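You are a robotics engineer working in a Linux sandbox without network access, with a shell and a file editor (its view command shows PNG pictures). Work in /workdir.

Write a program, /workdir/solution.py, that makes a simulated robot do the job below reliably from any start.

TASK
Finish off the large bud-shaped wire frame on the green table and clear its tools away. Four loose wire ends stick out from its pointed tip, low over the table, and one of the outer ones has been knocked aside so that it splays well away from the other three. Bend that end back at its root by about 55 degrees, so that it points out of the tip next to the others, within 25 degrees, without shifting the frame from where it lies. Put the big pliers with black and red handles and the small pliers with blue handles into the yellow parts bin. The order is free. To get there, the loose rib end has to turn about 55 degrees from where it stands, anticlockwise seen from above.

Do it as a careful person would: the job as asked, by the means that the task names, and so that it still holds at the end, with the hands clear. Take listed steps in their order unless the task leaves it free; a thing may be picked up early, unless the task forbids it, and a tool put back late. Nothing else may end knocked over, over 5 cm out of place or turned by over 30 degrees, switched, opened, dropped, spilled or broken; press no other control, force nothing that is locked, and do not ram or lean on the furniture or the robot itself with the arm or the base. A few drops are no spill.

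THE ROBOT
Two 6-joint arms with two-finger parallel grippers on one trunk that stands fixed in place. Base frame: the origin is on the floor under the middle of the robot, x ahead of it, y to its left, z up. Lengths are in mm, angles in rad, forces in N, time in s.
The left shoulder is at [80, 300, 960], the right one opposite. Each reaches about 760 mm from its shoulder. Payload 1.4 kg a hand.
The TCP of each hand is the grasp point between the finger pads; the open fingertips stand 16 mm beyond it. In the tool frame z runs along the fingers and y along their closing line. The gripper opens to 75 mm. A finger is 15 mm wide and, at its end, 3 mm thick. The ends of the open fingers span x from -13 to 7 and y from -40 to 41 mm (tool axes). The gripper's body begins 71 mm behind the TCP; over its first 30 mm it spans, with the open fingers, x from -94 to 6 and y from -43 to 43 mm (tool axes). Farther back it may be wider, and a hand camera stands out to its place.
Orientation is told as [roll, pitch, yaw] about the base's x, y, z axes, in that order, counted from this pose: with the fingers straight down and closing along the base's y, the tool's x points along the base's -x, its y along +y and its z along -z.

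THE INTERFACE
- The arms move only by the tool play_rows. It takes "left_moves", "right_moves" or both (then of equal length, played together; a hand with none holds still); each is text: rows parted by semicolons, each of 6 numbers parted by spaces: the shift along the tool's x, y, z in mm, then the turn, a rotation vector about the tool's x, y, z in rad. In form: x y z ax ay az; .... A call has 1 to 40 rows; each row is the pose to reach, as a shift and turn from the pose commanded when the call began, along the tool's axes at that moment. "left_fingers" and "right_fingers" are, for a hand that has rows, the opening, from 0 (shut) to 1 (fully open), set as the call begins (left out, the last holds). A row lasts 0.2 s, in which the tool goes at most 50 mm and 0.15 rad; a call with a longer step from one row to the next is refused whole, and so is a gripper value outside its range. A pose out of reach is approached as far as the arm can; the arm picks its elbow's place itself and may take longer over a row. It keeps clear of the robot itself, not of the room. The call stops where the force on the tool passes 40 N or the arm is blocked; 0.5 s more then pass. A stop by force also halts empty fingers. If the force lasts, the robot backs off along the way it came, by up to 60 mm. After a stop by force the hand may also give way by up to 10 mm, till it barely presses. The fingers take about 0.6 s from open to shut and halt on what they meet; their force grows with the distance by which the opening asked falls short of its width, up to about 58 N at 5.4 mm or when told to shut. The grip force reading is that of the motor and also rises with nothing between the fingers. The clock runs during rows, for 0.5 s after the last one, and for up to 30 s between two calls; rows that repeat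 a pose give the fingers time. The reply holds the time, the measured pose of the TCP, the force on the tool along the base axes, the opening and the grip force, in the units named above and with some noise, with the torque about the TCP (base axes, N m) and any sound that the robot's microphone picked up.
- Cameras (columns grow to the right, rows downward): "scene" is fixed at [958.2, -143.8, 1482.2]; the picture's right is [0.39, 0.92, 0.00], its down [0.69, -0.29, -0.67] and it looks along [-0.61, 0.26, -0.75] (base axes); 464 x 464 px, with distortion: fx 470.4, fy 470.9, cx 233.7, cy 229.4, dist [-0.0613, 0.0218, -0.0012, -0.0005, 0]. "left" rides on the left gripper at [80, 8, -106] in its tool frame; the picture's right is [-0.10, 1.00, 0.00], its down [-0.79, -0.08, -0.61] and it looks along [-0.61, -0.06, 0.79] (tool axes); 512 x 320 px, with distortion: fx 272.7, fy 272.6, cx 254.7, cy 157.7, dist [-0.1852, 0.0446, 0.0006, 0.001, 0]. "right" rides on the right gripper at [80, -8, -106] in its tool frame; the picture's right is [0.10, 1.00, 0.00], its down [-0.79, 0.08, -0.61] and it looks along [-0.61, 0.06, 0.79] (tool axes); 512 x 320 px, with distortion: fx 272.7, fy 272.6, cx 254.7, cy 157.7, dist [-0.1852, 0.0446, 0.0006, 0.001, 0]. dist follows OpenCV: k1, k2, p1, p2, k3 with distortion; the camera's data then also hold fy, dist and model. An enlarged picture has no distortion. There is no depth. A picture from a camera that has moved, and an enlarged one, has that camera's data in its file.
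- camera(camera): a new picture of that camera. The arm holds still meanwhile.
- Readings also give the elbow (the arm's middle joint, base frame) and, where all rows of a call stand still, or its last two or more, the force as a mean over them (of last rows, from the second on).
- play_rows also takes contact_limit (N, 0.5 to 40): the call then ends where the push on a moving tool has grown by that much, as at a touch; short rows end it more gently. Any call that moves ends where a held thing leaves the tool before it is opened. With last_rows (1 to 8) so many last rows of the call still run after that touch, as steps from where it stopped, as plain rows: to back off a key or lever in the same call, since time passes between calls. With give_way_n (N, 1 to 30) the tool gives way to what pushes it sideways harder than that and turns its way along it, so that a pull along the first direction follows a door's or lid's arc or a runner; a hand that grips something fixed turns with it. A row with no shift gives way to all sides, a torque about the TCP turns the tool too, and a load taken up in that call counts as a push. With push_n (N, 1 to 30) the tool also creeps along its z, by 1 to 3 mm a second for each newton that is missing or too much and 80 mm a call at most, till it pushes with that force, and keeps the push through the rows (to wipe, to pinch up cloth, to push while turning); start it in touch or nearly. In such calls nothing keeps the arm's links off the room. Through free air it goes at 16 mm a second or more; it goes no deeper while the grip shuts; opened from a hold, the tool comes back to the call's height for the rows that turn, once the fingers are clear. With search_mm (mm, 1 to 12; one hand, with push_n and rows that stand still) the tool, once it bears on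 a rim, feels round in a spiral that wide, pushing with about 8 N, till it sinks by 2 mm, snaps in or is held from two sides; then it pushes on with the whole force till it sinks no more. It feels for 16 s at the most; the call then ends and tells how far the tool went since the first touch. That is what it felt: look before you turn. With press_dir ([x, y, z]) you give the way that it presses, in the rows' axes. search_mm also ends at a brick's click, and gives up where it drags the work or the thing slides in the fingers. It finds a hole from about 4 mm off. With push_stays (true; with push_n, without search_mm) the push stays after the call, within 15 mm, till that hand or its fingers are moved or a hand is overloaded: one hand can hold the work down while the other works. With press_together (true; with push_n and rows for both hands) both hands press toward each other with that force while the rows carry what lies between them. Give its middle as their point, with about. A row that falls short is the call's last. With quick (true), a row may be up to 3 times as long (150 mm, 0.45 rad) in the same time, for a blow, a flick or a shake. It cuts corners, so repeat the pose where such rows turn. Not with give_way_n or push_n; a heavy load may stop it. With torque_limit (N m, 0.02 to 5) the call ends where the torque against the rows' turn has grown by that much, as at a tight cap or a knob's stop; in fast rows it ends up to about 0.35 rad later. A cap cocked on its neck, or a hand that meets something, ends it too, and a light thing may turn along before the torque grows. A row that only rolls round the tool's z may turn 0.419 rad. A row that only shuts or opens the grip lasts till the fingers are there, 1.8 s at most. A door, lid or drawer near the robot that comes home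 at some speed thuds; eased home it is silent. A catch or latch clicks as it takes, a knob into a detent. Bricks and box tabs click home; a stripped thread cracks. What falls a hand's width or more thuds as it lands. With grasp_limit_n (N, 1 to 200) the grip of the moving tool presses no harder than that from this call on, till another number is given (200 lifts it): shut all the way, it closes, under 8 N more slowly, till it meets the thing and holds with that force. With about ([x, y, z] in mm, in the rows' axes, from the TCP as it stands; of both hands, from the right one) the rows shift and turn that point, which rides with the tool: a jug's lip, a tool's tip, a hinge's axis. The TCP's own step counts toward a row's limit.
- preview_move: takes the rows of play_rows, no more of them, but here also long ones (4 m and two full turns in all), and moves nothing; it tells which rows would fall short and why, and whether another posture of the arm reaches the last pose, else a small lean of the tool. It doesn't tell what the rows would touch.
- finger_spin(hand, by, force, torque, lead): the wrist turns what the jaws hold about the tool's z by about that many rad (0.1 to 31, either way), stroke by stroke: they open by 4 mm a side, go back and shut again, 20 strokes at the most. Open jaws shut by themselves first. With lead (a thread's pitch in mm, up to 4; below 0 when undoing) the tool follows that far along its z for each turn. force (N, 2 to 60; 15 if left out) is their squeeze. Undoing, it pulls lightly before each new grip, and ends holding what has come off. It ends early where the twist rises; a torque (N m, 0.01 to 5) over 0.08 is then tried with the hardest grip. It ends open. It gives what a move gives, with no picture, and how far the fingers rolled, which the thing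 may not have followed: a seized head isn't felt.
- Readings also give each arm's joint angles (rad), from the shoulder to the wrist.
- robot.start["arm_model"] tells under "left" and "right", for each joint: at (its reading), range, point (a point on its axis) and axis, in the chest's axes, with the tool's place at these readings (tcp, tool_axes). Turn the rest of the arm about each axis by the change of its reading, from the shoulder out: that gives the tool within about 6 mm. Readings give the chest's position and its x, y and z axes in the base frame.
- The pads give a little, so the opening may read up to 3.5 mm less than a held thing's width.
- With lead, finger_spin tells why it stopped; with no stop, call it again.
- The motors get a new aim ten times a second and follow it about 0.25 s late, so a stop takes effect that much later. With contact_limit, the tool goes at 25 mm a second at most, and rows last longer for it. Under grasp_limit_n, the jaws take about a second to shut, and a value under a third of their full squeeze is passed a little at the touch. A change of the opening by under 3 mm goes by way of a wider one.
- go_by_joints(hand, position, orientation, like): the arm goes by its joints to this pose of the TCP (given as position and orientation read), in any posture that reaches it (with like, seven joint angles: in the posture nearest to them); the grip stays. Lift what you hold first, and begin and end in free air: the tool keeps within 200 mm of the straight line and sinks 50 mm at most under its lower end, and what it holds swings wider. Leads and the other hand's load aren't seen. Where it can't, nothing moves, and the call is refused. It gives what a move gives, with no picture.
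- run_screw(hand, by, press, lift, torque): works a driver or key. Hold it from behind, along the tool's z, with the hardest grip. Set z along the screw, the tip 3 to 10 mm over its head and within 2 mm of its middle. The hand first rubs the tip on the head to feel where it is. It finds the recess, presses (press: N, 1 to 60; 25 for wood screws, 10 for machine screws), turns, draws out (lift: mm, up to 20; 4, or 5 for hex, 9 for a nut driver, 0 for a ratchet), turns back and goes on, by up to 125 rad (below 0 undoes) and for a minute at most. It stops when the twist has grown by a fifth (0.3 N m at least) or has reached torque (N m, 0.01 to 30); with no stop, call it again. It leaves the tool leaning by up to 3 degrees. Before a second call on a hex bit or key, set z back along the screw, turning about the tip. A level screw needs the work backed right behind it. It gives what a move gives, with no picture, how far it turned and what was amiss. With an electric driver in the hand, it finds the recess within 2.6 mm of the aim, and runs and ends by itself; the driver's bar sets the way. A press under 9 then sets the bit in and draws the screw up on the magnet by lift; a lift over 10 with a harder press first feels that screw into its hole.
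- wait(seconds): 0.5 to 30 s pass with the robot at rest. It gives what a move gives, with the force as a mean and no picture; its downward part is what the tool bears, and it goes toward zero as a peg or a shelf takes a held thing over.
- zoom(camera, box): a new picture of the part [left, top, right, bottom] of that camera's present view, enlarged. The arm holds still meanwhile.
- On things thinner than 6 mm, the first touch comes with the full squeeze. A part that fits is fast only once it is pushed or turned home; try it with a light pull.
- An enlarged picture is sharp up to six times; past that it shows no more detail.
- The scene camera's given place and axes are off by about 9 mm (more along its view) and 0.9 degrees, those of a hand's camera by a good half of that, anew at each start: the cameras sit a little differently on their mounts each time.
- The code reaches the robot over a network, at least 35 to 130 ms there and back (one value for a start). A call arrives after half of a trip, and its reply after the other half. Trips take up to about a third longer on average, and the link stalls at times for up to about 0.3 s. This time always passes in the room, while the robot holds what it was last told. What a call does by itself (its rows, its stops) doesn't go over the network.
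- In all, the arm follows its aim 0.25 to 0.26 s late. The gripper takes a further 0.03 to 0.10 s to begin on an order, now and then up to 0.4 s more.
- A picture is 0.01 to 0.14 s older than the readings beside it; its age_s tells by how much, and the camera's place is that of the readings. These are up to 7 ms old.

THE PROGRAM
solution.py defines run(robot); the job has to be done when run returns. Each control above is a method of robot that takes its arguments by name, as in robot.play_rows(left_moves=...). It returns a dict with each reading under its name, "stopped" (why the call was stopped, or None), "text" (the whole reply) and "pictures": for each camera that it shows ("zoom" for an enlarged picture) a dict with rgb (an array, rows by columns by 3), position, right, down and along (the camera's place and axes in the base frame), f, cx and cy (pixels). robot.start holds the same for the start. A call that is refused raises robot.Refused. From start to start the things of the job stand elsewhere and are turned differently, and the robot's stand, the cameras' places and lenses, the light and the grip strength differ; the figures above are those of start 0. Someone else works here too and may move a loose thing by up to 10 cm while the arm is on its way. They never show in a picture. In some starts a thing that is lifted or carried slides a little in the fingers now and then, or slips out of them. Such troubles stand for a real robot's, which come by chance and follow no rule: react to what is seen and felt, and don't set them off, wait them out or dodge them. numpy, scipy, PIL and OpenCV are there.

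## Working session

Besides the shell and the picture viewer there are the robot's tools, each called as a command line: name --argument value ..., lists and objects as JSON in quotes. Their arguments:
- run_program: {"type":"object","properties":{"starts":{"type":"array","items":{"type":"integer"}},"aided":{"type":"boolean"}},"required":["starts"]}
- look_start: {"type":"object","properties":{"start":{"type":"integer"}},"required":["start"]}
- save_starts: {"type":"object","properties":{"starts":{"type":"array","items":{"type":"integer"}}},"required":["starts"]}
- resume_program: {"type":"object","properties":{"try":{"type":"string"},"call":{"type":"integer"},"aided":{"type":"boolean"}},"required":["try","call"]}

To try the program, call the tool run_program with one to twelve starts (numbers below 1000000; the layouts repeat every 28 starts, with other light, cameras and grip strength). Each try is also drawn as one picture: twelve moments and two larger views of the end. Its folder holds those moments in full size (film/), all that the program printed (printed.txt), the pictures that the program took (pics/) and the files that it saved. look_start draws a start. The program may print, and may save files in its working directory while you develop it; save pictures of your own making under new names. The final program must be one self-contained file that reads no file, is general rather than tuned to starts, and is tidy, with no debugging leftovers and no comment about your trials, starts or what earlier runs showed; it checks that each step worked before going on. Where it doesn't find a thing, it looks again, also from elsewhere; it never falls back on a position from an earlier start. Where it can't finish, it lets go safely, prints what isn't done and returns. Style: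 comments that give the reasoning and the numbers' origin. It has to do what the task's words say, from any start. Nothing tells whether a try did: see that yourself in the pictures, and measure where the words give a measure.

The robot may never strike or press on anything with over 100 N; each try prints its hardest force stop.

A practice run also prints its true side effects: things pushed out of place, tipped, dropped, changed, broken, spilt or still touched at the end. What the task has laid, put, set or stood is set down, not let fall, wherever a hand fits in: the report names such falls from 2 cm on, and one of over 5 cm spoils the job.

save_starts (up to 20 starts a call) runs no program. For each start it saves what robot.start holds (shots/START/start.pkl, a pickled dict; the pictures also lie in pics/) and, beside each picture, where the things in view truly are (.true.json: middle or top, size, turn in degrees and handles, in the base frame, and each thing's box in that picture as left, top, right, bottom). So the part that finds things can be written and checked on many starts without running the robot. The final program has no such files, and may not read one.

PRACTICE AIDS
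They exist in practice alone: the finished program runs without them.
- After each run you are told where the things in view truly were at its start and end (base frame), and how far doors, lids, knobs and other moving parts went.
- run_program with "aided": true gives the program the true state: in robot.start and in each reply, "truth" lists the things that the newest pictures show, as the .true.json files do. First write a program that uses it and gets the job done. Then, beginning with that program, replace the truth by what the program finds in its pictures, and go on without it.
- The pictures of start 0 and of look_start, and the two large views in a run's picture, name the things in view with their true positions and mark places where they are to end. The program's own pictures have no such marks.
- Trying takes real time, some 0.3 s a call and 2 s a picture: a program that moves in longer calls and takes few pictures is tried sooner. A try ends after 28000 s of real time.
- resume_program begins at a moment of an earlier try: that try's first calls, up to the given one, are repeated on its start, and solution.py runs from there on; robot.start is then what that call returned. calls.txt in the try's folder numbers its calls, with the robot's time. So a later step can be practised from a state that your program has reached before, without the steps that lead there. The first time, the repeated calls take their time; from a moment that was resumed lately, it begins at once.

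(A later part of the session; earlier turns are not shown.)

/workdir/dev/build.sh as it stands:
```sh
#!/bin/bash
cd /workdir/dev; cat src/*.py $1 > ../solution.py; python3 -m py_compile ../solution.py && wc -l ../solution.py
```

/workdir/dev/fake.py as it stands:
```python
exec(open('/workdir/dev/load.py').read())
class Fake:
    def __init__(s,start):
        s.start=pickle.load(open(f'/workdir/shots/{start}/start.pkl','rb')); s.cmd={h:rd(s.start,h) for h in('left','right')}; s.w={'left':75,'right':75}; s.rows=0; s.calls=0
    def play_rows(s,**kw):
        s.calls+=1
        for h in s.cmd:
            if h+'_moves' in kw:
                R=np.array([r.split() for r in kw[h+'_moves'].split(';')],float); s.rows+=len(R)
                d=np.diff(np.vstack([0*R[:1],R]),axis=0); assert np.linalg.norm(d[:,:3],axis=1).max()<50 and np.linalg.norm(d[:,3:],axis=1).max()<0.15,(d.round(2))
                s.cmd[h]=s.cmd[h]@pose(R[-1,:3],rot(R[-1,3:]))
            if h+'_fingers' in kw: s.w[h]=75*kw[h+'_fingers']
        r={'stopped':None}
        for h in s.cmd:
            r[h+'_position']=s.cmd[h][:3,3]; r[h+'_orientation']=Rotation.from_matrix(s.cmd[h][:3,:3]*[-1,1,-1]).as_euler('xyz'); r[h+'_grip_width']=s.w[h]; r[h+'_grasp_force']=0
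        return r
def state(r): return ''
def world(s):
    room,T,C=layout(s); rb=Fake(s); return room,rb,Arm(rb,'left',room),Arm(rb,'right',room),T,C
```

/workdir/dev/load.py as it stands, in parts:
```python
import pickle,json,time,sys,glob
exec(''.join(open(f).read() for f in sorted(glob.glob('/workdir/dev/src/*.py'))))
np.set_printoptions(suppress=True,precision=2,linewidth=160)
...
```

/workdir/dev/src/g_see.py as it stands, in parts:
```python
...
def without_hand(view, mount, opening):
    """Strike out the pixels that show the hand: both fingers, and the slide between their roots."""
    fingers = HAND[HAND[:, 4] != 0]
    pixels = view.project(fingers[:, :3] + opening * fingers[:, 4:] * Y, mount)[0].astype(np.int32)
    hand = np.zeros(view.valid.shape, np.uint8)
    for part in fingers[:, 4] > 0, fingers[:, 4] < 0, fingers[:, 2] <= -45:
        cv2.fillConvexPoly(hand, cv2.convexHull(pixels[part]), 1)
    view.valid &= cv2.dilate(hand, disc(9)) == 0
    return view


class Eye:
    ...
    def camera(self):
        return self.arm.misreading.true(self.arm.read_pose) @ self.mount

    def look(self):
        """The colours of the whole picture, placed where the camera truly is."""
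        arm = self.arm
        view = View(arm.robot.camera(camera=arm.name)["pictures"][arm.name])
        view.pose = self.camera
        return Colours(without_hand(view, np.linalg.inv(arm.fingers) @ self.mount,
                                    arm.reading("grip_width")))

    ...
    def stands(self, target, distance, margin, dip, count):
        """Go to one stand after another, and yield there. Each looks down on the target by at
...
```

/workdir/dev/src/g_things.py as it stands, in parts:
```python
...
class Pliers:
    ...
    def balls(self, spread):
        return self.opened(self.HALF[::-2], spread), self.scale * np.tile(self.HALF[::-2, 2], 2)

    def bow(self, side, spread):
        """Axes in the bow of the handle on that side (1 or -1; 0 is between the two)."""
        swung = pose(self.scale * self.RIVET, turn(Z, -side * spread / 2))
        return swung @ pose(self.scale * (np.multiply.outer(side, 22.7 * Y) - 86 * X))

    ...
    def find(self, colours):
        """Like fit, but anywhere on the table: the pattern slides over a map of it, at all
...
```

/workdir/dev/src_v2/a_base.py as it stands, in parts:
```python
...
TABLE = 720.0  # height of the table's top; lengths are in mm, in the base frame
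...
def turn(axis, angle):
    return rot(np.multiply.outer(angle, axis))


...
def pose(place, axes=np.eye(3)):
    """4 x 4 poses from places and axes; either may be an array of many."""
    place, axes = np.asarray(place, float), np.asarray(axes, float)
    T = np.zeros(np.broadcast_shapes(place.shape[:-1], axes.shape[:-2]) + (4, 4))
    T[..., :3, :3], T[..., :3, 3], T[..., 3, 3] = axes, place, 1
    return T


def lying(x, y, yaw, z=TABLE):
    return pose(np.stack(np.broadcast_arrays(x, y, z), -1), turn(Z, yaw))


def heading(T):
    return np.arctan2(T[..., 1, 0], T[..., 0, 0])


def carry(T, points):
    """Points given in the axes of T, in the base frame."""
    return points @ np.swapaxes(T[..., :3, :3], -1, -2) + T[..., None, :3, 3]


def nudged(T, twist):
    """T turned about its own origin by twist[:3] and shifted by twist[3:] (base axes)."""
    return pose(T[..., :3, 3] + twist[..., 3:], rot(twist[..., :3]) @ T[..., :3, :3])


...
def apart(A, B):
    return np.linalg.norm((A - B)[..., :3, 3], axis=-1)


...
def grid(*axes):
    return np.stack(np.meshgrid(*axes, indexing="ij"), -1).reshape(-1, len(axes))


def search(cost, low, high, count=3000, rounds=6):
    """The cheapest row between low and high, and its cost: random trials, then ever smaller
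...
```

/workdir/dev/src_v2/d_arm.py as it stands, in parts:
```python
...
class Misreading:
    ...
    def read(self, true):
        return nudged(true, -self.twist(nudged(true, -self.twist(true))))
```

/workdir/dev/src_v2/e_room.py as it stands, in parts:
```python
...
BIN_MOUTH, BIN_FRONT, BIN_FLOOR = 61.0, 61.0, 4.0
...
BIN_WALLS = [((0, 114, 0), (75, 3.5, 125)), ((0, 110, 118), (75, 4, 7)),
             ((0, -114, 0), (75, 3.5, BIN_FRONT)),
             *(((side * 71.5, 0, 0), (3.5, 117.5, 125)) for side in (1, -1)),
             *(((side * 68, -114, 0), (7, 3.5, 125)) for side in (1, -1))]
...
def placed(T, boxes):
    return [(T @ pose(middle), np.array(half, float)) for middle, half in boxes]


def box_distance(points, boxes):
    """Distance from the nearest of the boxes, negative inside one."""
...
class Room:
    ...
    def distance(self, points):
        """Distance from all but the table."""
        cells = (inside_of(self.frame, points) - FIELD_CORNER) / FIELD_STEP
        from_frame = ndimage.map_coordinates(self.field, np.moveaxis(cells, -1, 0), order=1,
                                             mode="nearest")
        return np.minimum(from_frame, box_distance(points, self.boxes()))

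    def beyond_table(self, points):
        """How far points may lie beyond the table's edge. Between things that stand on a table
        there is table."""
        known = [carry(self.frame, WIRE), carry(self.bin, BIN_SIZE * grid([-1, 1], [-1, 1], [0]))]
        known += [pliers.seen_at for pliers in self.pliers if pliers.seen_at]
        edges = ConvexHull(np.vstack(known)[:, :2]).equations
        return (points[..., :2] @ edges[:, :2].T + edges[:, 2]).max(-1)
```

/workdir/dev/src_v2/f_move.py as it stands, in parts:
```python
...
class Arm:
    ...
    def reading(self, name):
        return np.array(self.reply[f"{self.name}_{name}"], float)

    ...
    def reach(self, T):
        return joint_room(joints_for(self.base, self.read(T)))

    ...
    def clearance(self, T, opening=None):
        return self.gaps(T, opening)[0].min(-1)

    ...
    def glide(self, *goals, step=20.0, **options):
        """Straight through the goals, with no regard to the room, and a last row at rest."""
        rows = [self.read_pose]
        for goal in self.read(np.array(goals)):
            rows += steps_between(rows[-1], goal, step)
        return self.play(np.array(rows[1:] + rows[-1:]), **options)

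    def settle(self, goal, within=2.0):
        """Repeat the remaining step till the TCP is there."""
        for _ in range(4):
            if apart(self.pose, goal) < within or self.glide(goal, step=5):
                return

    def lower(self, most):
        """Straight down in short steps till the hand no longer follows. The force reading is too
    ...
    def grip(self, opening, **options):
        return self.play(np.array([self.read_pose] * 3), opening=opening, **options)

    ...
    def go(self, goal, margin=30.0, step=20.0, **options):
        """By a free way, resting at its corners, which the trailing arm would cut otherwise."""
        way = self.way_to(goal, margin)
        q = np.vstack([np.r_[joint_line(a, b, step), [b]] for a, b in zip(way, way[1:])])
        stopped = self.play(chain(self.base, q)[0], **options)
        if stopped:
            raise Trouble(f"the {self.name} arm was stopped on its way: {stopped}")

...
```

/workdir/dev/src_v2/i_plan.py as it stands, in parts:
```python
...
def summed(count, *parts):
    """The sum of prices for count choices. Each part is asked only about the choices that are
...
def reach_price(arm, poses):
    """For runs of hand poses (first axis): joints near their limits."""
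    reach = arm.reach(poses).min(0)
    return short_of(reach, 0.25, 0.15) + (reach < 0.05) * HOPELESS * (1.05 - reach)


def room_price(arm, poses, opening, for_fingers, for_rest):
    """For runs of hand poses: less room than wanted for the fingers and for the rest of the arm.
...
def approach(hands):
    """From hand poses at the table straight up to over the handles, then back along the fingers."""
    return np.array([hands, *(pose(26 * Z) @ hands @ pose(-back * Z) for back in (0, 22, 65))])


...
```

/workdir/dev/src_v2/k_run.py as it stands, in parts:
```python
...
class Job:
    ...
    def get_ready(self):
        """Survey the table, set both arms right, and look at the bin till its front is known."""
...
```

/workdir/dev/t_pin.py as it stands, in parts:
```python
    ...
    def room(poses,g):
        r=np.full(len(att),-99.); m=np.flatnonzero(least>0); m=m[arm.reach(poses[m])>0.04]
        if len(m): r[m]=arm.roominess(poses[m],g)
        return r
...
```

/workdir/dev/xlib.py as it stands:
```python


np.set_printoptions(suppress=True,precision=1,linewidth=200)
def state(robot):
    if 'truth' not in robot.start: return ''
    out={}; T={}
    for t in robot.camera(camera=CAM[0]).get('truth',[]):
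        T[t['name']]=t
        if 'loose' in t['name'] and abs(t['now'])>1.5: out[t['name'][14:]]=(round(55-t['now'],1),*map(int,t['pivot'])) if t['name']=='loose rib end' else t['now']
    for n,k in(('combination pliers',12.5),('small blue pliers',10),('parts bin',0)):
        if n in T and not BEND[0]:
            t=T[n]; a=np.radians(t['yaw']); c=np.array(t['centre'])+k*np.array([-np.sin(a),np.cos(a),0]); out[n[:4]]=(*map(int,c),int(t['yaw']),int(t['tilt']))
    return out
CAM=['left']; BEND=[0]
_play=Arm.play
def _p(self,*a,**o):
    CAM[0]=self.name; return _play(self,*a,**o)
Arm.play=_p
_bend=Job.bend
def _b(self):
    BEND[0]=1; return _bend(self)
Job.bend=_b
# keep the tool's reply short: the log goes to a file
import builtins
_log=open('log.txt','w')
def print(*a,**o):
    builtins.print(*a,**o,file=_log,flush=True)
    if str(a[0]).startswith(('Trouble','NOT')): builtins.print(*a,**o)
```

View /workdir/viz/a.png

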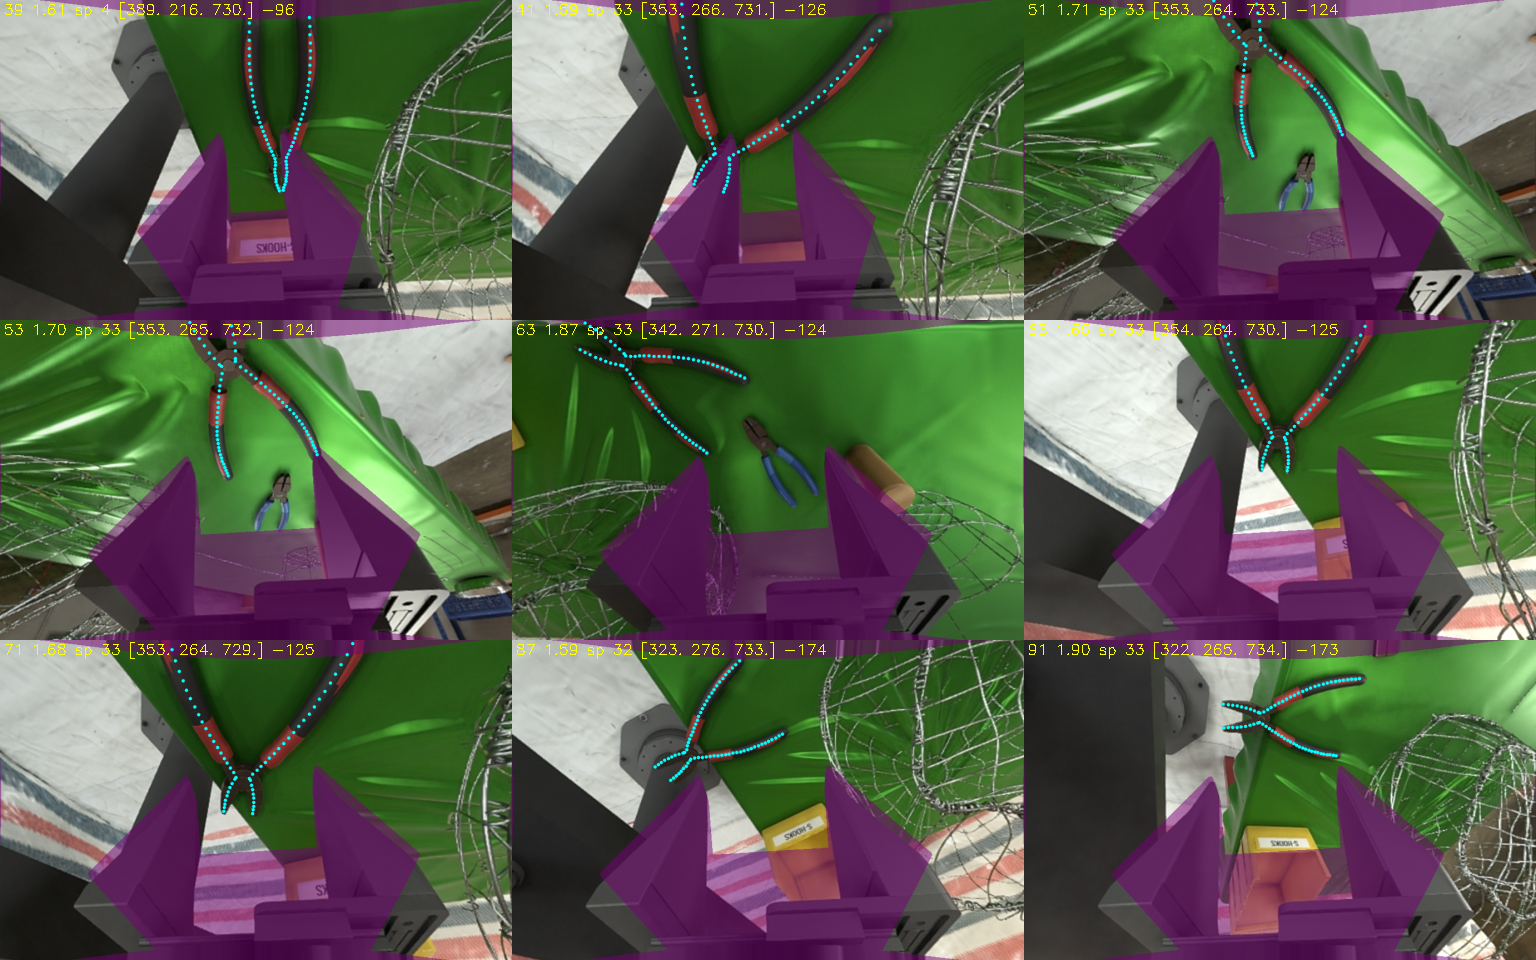

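```bash
cd /workdir; python3 - <<'E'
def sub(f,a,b):
    p='dev/src/'+f; s=open(p).read(); assert s.count(a)==1,(f,a,s.count(a)); open(p,'w').write(s.replace(a,b))
sub('g_see.py','fingers[:, 2] <= -45:','fingers[:, 0] < -75:')
E
cat > dev/x11.py <<'E'

def st(robot):
    T=robot.camera(camera=CAM[0]).get('truth',[])
    return [(t['name'][:9],t.get('now'),[int(x) for x in t['centre']],t.get('yaw'),t.get('tilt')) for t in T if 'plier' in t['name'] and 'blue' not in t['name'] and t['centre'][1]<350]
def hold_of(p,c):
    side,pitch=c[...,0],c[...,1]
    axes = turn(Z, np.pi * np.round(side)) @ turn(Y, np.pi + pitch)
    tips=np.stack([0*side,0*side,9*np.abs(np.sin(pitch))-p.rest],-1)
    return pose(tips-axes@[-6,0,16],axes)
def run(robot):
    job=Job(robot); job.get_ready(); p=job.room.pliers[0]; room=job.room; room.target=p
    eye=job.eyes[0]; arm=eye.arm
    def see():
        f,sp,sc=p.find(eye.look()); d=apart(f,p.pose); p.pose,p.spread=f,sp; print('see %.2f %.0f'%(sc,np.degrees(sp)),f[:3,3],st(robot)); return d
    for _ in eye.stands(p.pose[:3,3],(330,420),45,1.0,1): see()
    room.floor=TABLE
    for _ in range(4):
        def cost(c):
            h=p.pose@p.bow(np.sign(c[:,2]),p.spread)@hold_of(p,c)
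            return (c[:,1]/.4)**2+summed(len(c),lambda k:reach_price(arm,approach(h[k])[::3]),lambda k:room_price(arm,approach(h[k])[[0,1,3]],38,22,26))
        c,pr=search(cost,[0,-.6,-1],[1,.6,1]); side=np.sign(c[2]); hold=hold_of(p,c); print('grip',c,pr)
        H=lambda:p.pose@p.bow(side,p.spread)@hold
        arm.grip(38,grasp_limit_n=200); arm.go(approach(H())[3],25)
        for stage in 3,2:
            arm.settle(approach(H())[stage],4)
            if see()>20: break
        else: break
    A=approach(H()); arm.settle(A[1]); print('gone',arm.lower(45)); arm.grip(0); print(arm.reading('grip_width'),st(robot))
    arm.glide(A[1],pose(60*Z)@A[1],step=10); print('lifted',st(robot))
    up=arm.pose; axis=p.pose[:3,0]
    for deg in(-15,0,15,30,45,60,0):
        g=nudged(up,np.r_[-side*axis*np.radians(deg),0,0,0]); 
        print(deg,'reach',arm.reach(g).round(2),'clear',arm.clearance(g).round(),end=' ')
        arm.glide(g,step=12); robot.wait(seconds=1); print(st(robot))
E
dev/build.sh "xlib.py x11.py"
```

```text
2037 ../solution.py
```

run_program --starts '[22]' --aided true

```text
start 22: the program ran to its end; ended at 129 s after 67 calls; force stops 0; side effects: pliers is still touched; picture: runs/025_start22/film.png
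truly, at the start (base frame, mm): combination pliers middle [381.0, 218.0, 728.0], turned -92.0 degrees; scrap tray top [370.0, -80.0, 724.0], turned -180.0 degrees; small blue pliers middle [464.0, 425.0, 727.0], turned -142.0 degrees; parts bin middle [370.0, -80.0, 782.0], turned -180.0 degrees; pliers handle middle [407.0, 231.0, 728.0], turned to 1.0 degrees (shut 0.0, open 32.0)
truly, at the end (base frame, mm): combination pliers middle [378.0, 222.0, 813.0], turned -93.0 degrees; scrap tray top [370.0, -80.0, 724.0], turned -180.0 degrees; small blue pliers middle [464.0, 425.0, 727.0], turned -142.0 degrees; pliers handle middle [403.0, 235.0, 814.0], turned to -0.0 degrees (shut 0.0, open 32.0); straight wire end tip middle [543.0, 313.0, 869.0], turned to -0.0 degrees (shut 0.0, open 178.0); straight wire end middle middle [548.0, 308.0, 860.0], turned to -0.0 degrees (shut 0.0, open 178.0); pliers handle middle [487.0, 411.0, 726.0], turned to 6.0 degrees (shut 0.0, open 32.0); thick wooden mandrel middle [460.0, 540.0, 780.0], turned -180.0 degrees; large wire frame middle [656.0, 146.0, 870.0], turned -180.0 degrees; parts bin middle [370.0, -80.0, 782.0], turned -180.0 degrees; red lamp cord middle [98.0, -599.0, 1093.0]; loose rib end tip middle [597.0, -28.0, 782.0], turned to -0.0 degrees (shut 0.0, open 178.0); loose rib end middle [663.0, -31.0, 759.0], turned to -0.0 degrees (shut 0.0, open 178.0); loose rib end middle [677.0, -29.0, 766.0], turned to -0.0 degrees (shut 0.0, open 178.0); loose rib end middle middle [660.0, -61.0, 756.0], turned to -0.0 degrees (shut 0.0, open 178.0)
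truly, parts that move: pliers handle turns from 0 (shut) to 32 (open) degrees: 1 at the start, 1 to 1 on the way, 1 at the end; raised wire end middle turns from 0 (shut) to 178 (open) degrees: 0 at the start, 0 to 0 on the way, 0 at the end; raised wire end tip turns from 0 (shut) to 178 (open) degrees: -0 at the start, -0 to -0 on the way, -0 at the end; loose rib end tip turns from 0 (shut) to 178 (open) degrees: -0 at the start, -0 to -0 on the way, -0 at the end; loose rib end tip turns from 0 (shut) to 178 (open) degrees: -0 at the start, -0 to -0 on the way, -0 at the end; loose rib end tip turns from 0 (shut) to 178 (open) degrees: -0 at the start, -0 to -0 on the way, -0 at the end; loose rib end middle turns from 0 (shut) to 178 (open) degrees: -0 at the start, -0 to -0 on the way, -0 at the end; loose rib end middle turns from 0 (shut) to 178 (open) degrees: -0 at the start, -0 to -0 on the way, -0 at the end
```

```bash
cd /workdir; tail -n +6 runs/025_start22/log.txt | cut -c1-300
```

```text
reg 0.37 [-1, 0, 0, 0, 0, -4] chi 5 reg 0.30 [0, -1, 0, 4, 0, 0] chi 7 bin 0.046 0.163 see 1.92 1 [376.6 223.  725.5] [('combinati', None, [381, 218, 728], -92.0, 0), ('pliers ha', 1.0, [407, 231, 728], None, None)]
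grip [ 0.5  0.  -0.9] 1.2166341016356153e-11
see 1.56 3 [380.9 218.2 725.5] [('combinati', None, [381, 218, 728], -92.0, 0), ('pliers ha', 1.0, [407, 231, 728], None, None)]
see 1.53 1 [380.8 217.  724.4] [('combinati', None, [381, 218, 728], -92.0, 0), ('pliers ha', 1.0, [407, 231, 728], None, None)]
  low 7.6 [ 0.  -0.1  1.4] None  low 7.2 [-0.2 -1.   1.4] None  low 7.3 [0.  0.1 2.4] None  low 2.4 [-1.5  0.4  8. ] Nonegone 24.47757785451938
16.2 [('combinati', None, [382, 218, 728], -93.0, 0), ('pliers ha', 0.3, [408, 231, 728], None, None)]
lifted [('combinati', None, [370, 221, 798], -93.0, 3), ('pliers ha', 1.3, [397, 233, 797], None, None)]
-15 reach 0.51 clear 16.0 [('combinati', None, [374, 222, 797], -93.0, 16), ('pliers ha', 32.0, [429, 216, 781], None, None)]
0 reach 0.52 clear 46.0 [('combinati', None, [362, 221, 795], -94.0, 5), ('pliers ha', 31.4, [417, 214, 790], None, None)]
15 reach 0.52 clear 64.0 [('combinati', None, [367, 219, 798], -93.0, 11), ('pliers ha', 23.9, [416, 218, 807], None, None)]
30 reach 0.37 clear 64.0 [('combinati', None, [371, 218, 799], -93.0, 26), ('pliers ha', -0.0, [394, 231, 810], None, None)]
45 reach 0.14 clear 64.0 [('combinati', None, [373, 218, 802], -93.0, 41), ('pliers ha', -0.0, [393, 231, 818], None, None)]
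60 reach -0.06 clear 11.0 [('combinati', None, [379, 218, 802], -93.0, 55), ('pliers ha', -0.0, [394, 231, 822], None, None)]
0 reach 0.52 clear 46.0 [('combinati', None, [378, 222, 813], -93.0, 2), ('pliers ha', -0.0, [403, 235, 814], None, None)]
```

```bash
cd /workdir; cat > dev/src/i_plan.py <<'E'


# ---------------------------------------------------------------- planning the pliers' way

# The way down into the bin, in its axes and from the pliers' last place. The big pair has only
# 11 mm to spare in the bin's length, so it passes the high back wall well clear of it, and is
# brought up against that wall before it passes the low front.
OVER_BIN = np.array([(0, -25, 142), (0, -14, 108), (0, 5, 76), (0, 5, 36), (0, 0, 0)])
HOLD_LIMITS = np.array([[-1, 0, -0.6], [1, 1, 0.6]])  # see Hold
BIN_LIMITS = np.array([[-35, -30, 0, -0.5, -0.2, 0.03], [35, 30, 1, 0.5, 0.2, 0.35]])  # see in_bin
HOPELESS = 200  # the price from which a plan isn't worth checking further


class Hold:
    """A hold on one handle at its bow, or an array of them. There the pads bear along a line, and
    the hand is narrow; across both handles, the taper squeezes the pliers out of the fingers.
    A choice is the handle, the end that the camera is towards, and the hand's pitch."""

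    def __init__(self, pliers, choices):
        handle, end, pitch = np.moveaxis(choices, -1, 0)
        self.pliers, self.choices, self.handle = pliers, choices, np.where(handle > 0, 1, -1)
        self.opening = 40 * pliers.scale  # 10 mm or more on either side of each finger
        axes = turn(Z, np.pi * np.round(end)) @ turn(Y, np.pi + pitch)
        tips = np.multiply.outer(9 * np.abs(np.sin(pitch)) - pliers.rest, Z)
        self.hand = pose(tips - axes @ [-6, 0, 16], axes)  # fingertips level with the underside
        self.price = (pitch / 0.4) ** 2

    def grip(self, spread=0.0):
        """The hand in the pliers' axes."""
        return self.pliers.bow(self.handle, spread) @ self.hand


def short_of(value, wanted, scale):
    """A price that rises with the square of what is missing."""
    return (np.maximum(wanted - value, 0) / scale) ** 2


def summed(count, *parts):
    """The sum of prices for count choices. Each part is asked only about the choices that are
    still hopeful, which saves most of the work."""
    price, hopeful = np.zeros(count), np.ones(count, bool)
    for part in parts:
        price[~hopeful] += HOPELESS
        if hopeful.any():
            price[hopeful] += part(hopeful)
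        hopeful = price < HOPELESS
    return price


def reach_price(arm, poses):
    """For runs of hand poses (first axis): joints near their limits."""
    reach = arm.reach(poses).min(0)
    return short_of(reach, 0.25, 0.15) + (reach < 0.05) * HOPELESS * (1.05 - reach)


def room_price(arm, poses, opening, for_fingers, for_rest):
    """For runs of hand poses: less room than wanted for the fingers and for the rest of the arm.
    No room at all costs 80. The table doesn't count, as the fingers are to touch it."""
    centres, radii = arm.balls(poses, opening, loaded=False)
    wanted = np.where(radii < 2, for_fingers, for_rest)
    share = ((arm.room.distance(centres) - radii) / wanted).min((0, 2))
    price = short_of(share, 1, 0.25) + short_of(share, 0.4, 0.05)
    return np.minimum(price, 90 + 20 * np.abs(share))


def approach(hands):
    """From hand poses at the table straight up to over the handles, then back along the fingers."""
    return np.array([hands, *(pose(26 * Z) @ hands @ pose(-back * Z) for back in (0, 22, 65))])


def table_prices(arm, hands, opening):
    """The parts of the price for taking pliers from the table, or laying them there."""
    return (lambda k: reach_price(arm, approach(hands[k])[::3]),
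            lambda k: room_price(arm, approach(hands[k])[[0, 1, 3]], opening, 24, 28))


def in_bin(hold, choices):
    """A choice is the place on the bin's floor, the end that the jaws point to, a slant to the
    bin's length, a slope, and a lean that keeps the free handle uphill. Gives the pliers' poses
    in the bin's axes."""
    x, y, end, slant, slope, lean = np.moveaxis(choices, -1, 0)
    axes = turn(Z, np.pi * (np.round(end) - 0.5) + slant) @ turn(Y, slope)
    axes = axes @ turn(X, -hold.handle * lean)
    centres, radii = hold.pliers.balls(0.0)
    lowest = (axes[..., 2, :] @ centres.T - radii).min(-1)
    return pose(np.stack([x, y, BIN_FLOOR - lowest], -1), axes)


def bin_prices(arm, hold, grip, choices):
    """The parts of the price for setting the shut pliers down in the bin."""
    room, pliers = arm.room, hold.pliers
    ends = in_bin(hold, choices)
    run = room.bin @ pose(OVER_BIN)[:, None] @ ends

    def lying_well(k):
        centres, radii = pliers.balls(0.0)
        centres = carry(run[[1, 4]][:, k], centres) - 4 * room.bin[:3, 1]
        spare = (box_distance(centres, placed(room.bin, BIN_WALLS)) - radii).min((0, 2))
        price = short_of(spare, 6 if pliers.scale == 1 else 16, 2.5) + 100 * short_of(spare, 0, 10)
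        return price + ((ends[k, 2, 3] - BIN_FLOOR - pliers.rest) / 8) ** 2
    return (lying_well, lambda k: reach_price(arm, (run @ grip)[[0, 4]][:, k]),
            lambda k: room_price(arm, (run @ grip)[[1, 3, 4]][:, k], 25, 20, 20))


def plan_stowing(arm, pliers, anywhere):
    """For either handle and either end for the camera: a hold with which the pliers can be set in
    the bin, and its price. They are taken from where they lie, or from anywhere that suits."""
    def cost(choices):
        hold = Hold(pliers, choices[:, :3])
        parts = bin_prices(arm, hold, hold.grip(), choices[:, 3:])
        if not anywhere:
            reaching, roomy = table_prices(arm, pliers.pose @ hold.grip(pliers.spread), hold.opening)
            parts = reaching, *parts, roomy
        return hold.price + summed(len(choices), *parts)
    plans = []
    for kind in grid([-1, 1], [0, 1]):
        limits = np.c_[HOLD_LIMITS, BIN_LIMITS]
        limits[:, :2] = kind
        choice, price = search(cost, *limits, 5000, 7)
        plans.append((Hold(pliers, choice[:3]), price))
    return plans


def plan_placing(arm, hold, grip):
    """The pose in the bin's axes for pliers that are already held, and its price."""
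    def cost(choices):
        return summed(len(choices), *bin_prices(arm, hold, grip, choices))
    choice, price = search(cost, *BIN_LIMITS, 8000, 8)
    return in_bin(hold, choice), price


def plan_relay(arm, pliers, next_arm):
    """A hold, and a free spot on the table from which next_arm can take the pliers to the bin; and
    the price of it all."""
    room = arm.room
    holds, prices = zip(*plan_stowing(next_arm, pliers, True))
    next_grips, prices = np.array([hold.grip() for hold in holds]), np.array(prices)

    def cost(choices):
        hold, kind = Hold(pliers, choices[:, :3]), choices[:, 3].astype(int)
        spots = lying(*choices[:, 4:].T, TABLE + pliers.rest)

        def lying_well(k):
            centres, radii = pliers.balls(0.1)
            spare = (room.distance(carry(spots[k], centres)) - radii).min(1)
            beyond = room.beyond_table(carry(spots[k], grid([-60, 60], [0], [0]))).max(1)
            return short_of(spare, 25, 5) + short_of(-beyond, 0, 6)
        stages = ((arm, pliers.pose @ hold.grip(pliers.spread)), (arm, spots @ hold.grip()),
                  (next_arm, spots @ next_grips[kind]))
        reaching, roomy = zip(*(table_prices(*stage, hold.opening) for stage in stages))
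        price = hold.price + prices[kind] + apart(spots, pliers.pose) / 200
        return price + summed(len(choices), lying_well, *reaching, *roomy)
    limits = np.c_[HOLD_LIMITS, [[0, 220, -250, -4], [3.99, 620, 520, 4]]]
    choice, price = search(cost, *limits, 40000, 10)
    return Hold(pliers, choice[:3]), lying(*choice[4:], TABLE + pliers.rest), price
E
cat > dev/t_pp.py <<'E'
exec(open('/workdir/dev/fake.py').read())
def gs(h): return 'h%d e%d p%.0f'%(h.handle,round(h.choices[1]),np.degrees(h.choices[2]))
for s in map(int,sys.argv[1:]):
    room,rb,L,R,T,C=world(s)
    for p in room.pliers:
        room.target=p; o='%2d %-4s'%(s,p.name); t0=time.time(); best=1e9
        for arm in(L,R):
            h,price=min(plan_stowing(arm,p,False),key=lambda x:x[1]); best=min(best,price)
            o+=' | %s %5.1f '%(arm.name[0],price)
            if price<80:
                e,_=plan_placing(arm,h,h.grip()); o+=gs(h)+' xy%.0f,%.0f hd%.0f ln%.0f'%(*e[:2,3],np.degrees(heading(e)),np.degrees(e[2,1]))
        o+=' %.0fs'%(time.time()-t0)
        if best>9:
            for arm in(L,R):
                h,spot,pr=plan_relay(L,p,arm); o+='\n      relay %s %.1f %s %s %.0f %.0fs'%(arm.name[0],pr,gs(h),spot[:2,3].round(),np.degrees(heading(spot)),time.time()-t0)
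        print(o,flush=True); p.pose=None
E
(OMP_NUM_THREADS=1 timeout 500 python3 dev/t_pp.py 0 1 2 3 4 5 6 7 8 9 10 11 12 13 > /tmp/a.txt 2>&1 &  OMP_NUM_THREADS=1 timeout 500 python3 dev/t_pp.py 14 15 16 17 18 19 20 21 22 23 24 25 26 27 > /tmp/b.txt 2>&1; wait); cat /tmp/a.txt /tmp/b.txt | sed 's/ | r 1[0-9][0-9][0-9].. //' | cut -c1-110
```

```text
 0 big  | l   0.2 h-1 e0 p-9 xy-24,4 hd90 ln3 5s
 0 blue | l   0.7 h1 e1 p-18 xy-26,-7 hd-91 ln-6 3s
 1 big  | l  13.1 h-1 e0 p-34 xy24,7 hd-92 ln10 | r   3.9 h-1 e1 p-30 xy23,3 hd-89 ln2 8s
 1 blue | l  99.8  2s
      relay l 13.2 h1 e1 p-2 [503. 317.] 81 6s
      relay r 2.1 h1 e1 p-3 [405. 108.] -107 14s
 2 big  | l   4.0 h-1 e0 p-15 xy32,5 hd-90 ln10 6s
 2 blue | l  18.2 h1 e1 p-13 xy29,-13 hd94 ln-19 3s
      relay l 4.0 h-1 e1 p1 [476. 340.] -80 8s
      relay r 3.6 h-1 e1 p-17 [397.  84.] -166 14s
 3 big  | l   0.9 h-1 e0 p-20 xy-32,4 hd91 ln6 | r   0.2 h1 e0 p3 xy26,5 hd93 ln-3 11s
 3 blue | l   6.4 h-1 e0 p-17 xy-30,-6 hd92 ln9 4s
 4 big  | l   0.0 h-1 e0 p0 xy-25,4 hd90 ln3 | r   9.4 h-1 e1 p-20 xy-15,2 hd80 ln2 10s
 4 blue | l   0.0 h-1 e0 p-0 xy-22,-5 hd89 ln5 7s
 5 big  | l   0.8 h-1 e0 p-19 xy-27,4 hd90 ln5 | r   3.3 h-1 e1 p-28 xy26,2 hd-83 ln2 8s
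 5 blue | l   4.5 h-1 e0 p-9 xy-29,-7 hd92 ln10 4s
 6 big  | l   0.9 h-1 e0 p-21 xy-29,4 hd90 ln6 | r   3.6 h-1 e1 p-13 xy-23,3 hd89 ln2 9s
 6 blue | l   0.8 h-1 e0 p-20 xy-26,-6 hd93 ln6 3s
 7 big  | l   0.2 h-1 e0 p-8 xy-29,4 hd90 ln6 | r   7.3 h-1 e1 p-27 xy26,3 hd-82 ln2 8s
 7 blue | l   0.1 h-1 e0 p-6 xy-26,-6 hd91 ln7 5s
 8 big  | l   0.0 h-1 e0 p0 xy-27,4 hd90 ln3 | r   3.0 h-1 e1 p-12 xy-23,4 hd89 ln2 10s
 8 blue | l   3.6 h-1 e1 p-27 xy23,-6 hd-91 ln2 4s
 9 big  | l   0.2 h-1 e0 p2 xy-32,4 hd91 ln9 7s
 9 blue | l   0.1 h-1 e0 p4 xy-26,11 hd90 ln8 5s
10 big  | l   0.8 h-1 e0 p-20 xy-27,4 hd90 ln5 | r   2.3 h-1 e1 p-19 xy26,2 hd-84 ln2 10s
10 blue | l   5.7 h1 e1 p-18 xy-29,-10 hd-99 ln-8 3s
11 big  | l   0.0 h-1 e0 p-0 xy-26,4 hd90 ln3 7s
11 blue | l   0.3 h1 e0 p-11 xy25,7 hd90 ln-4 6s
12 big  | l   6.4 h-1 e0 p-22 xy29,6 hd-89 ln9 | r   2.0 h-1 e1 p-20 xy25,3 hd-86 ln2 8s
12 blue | l  98.9  2s
      relay l 7.1 h1 e1 p-2 [403. 221.] 58 6s
      relay r 2.0 h1 e1 p-4 [366. 132.] -108 13s
13 big  | l   0.0 h-1 e0 p-2 xy-25,4 hd90 ln3 | r   2.8 h-1 e1 p-12 xy-29,4 hd90 ln2 9s
13 blue | l   0.6 h1 e1 p-15 xy-23,-7 hd-94 ln-2 3s
14 big  | l   2.4 h1 e1 p-20 xy-18,3 hd-90 ln-2 | r   4.1 h1 e0 p7 xy-26,3 hd-92 ln-2 9s
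14 blue | l   0.8 h1 e1 p-17 xy-25,-7 hd-89 ln-7 3s
15 big  | l   0.7 h-1 e0 p-16 xy-34,5 hd92 ln9 | r   3.6 h-1 e1 p-27 xy26,3 hd-82 ln2 8s
15 blue | l   4.0 h1 e1 p-15 xy-28,-9 hd-89 ln-11 2s
16 big  | l   2.0 h1 e1 p-19 xy-26,2 hd-96 ln-2 | r   0.5 h1 e0 p10 xy-26,4 hd-90 ln-2 10s
16 blue | l   0.1 h-1 e0 p-5 xy-22,-6 hd90 ln4 5s
17 big  | l   0.7 h-1 e0 p-17 xy-30,4 hd90 ln6 | r   3.7 h-1 e1 p-28 xy25,2 hd-83 ln2 8s
17 blue | l   0.6 h-1 e0 p-16 xy-27,-6 hd93 ln7 5s
18 big  | l   0.8 h-1 e0 p-19 xy-30,4 hd91 ln6 | r   2.5 h-1 e1 p-19 xy32,2 hd-83 ln5 9s
18 blue | l   5.6 h1 e1 p-18 xy-30,-11 hd-99 ln-9 3s
19 big  | l   1.5 h-1 e0 p6 xy-29,4 hd89 ln8 | r   2.9 h1 e0 p-0 xy-23,3 hd-94 ln-2 9s
19 blue | l   0.0 h-1 e0 p-1 xy-23,-5 hd90 ln5 5s
20 big  | l  77.2 h1 e1 p14 xy27,4 hd91 ln-19 | r   0.0 h1 e0 p-1 xy25,4 hd90 ln-3 8s
20 blue | l   7.6 h1 e0 p-22 xy33,-7 hd84 ln-14 2s
21 big  | l   0.0 h-1 e0 p-1 xy-24,4 hd90 ln2 | r  13.6 h-1 e1 p-22 xy-15,1 hd79 ln2 10s
21 blue | l   0.6 h-1 e1 p-15 xy22,-7 hd-86 ln2 4s
22 big  | l   0.1 h-1 e0 p-6 xy-28,4 hd90 ln5 7s
22 blue | l   0.6 h1 e1 p-15 xy-23,-7 hd-94 ln-3 4s
23 big  | l   0.0 h-1 e0 p-1 xy-25,4 hd90 ln3 | r  12.4 h-1 e1 p-21 xy-15,2 hd79 ln2 10s
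23 blue | l   0.0 h-1 e0 p-0 xy-26,6 hd88 ln5 4s
24 big  | l   1.9 h-1 e0 p-31 xy-29,4 hd91 ln5 | r 103.8  5s
24 blue | l  11.2 h1 e1 p-33 xy-21,-13 hd-104 ln-8 3s
      relay l 2.1 h-1 e1 p-12 [421. 353.] -74 8s
      relay r 2.5 h-1 e1 p-12 [410.  92.] -108 15s
25 big  | l   0.1 h-1 e0 p-4 xy-29,4 hd90 ln5 | r   4.7 h-1 e1 p-18 xy35,2 hd-81 ln7 10s
25 blue | l   0.6 h-1 e1 p-15 xy23,-7 hd-86 ln2 3s
26 big  | l   0.6 h-1 e0 p-15 xy-32,4 hd91 ln8 | r   3.6 h-1 e1 p-21 xy26,2 hd-82 ln2 8s
26 blue | l   8.6 h-1 e1 p-22 xy30,-9 hd-86 ln2 2s
27 big  | l   0.0 h-1 e0 p-0 xy-27,4 hd90 ln3 | r  12.8 h-1 e1 p-27 xy33,3 hd-77 ln5 9s
27 blue | l   4.6 h-1 e0 p8 xy-26,-5 hd89 ln8 4s
```

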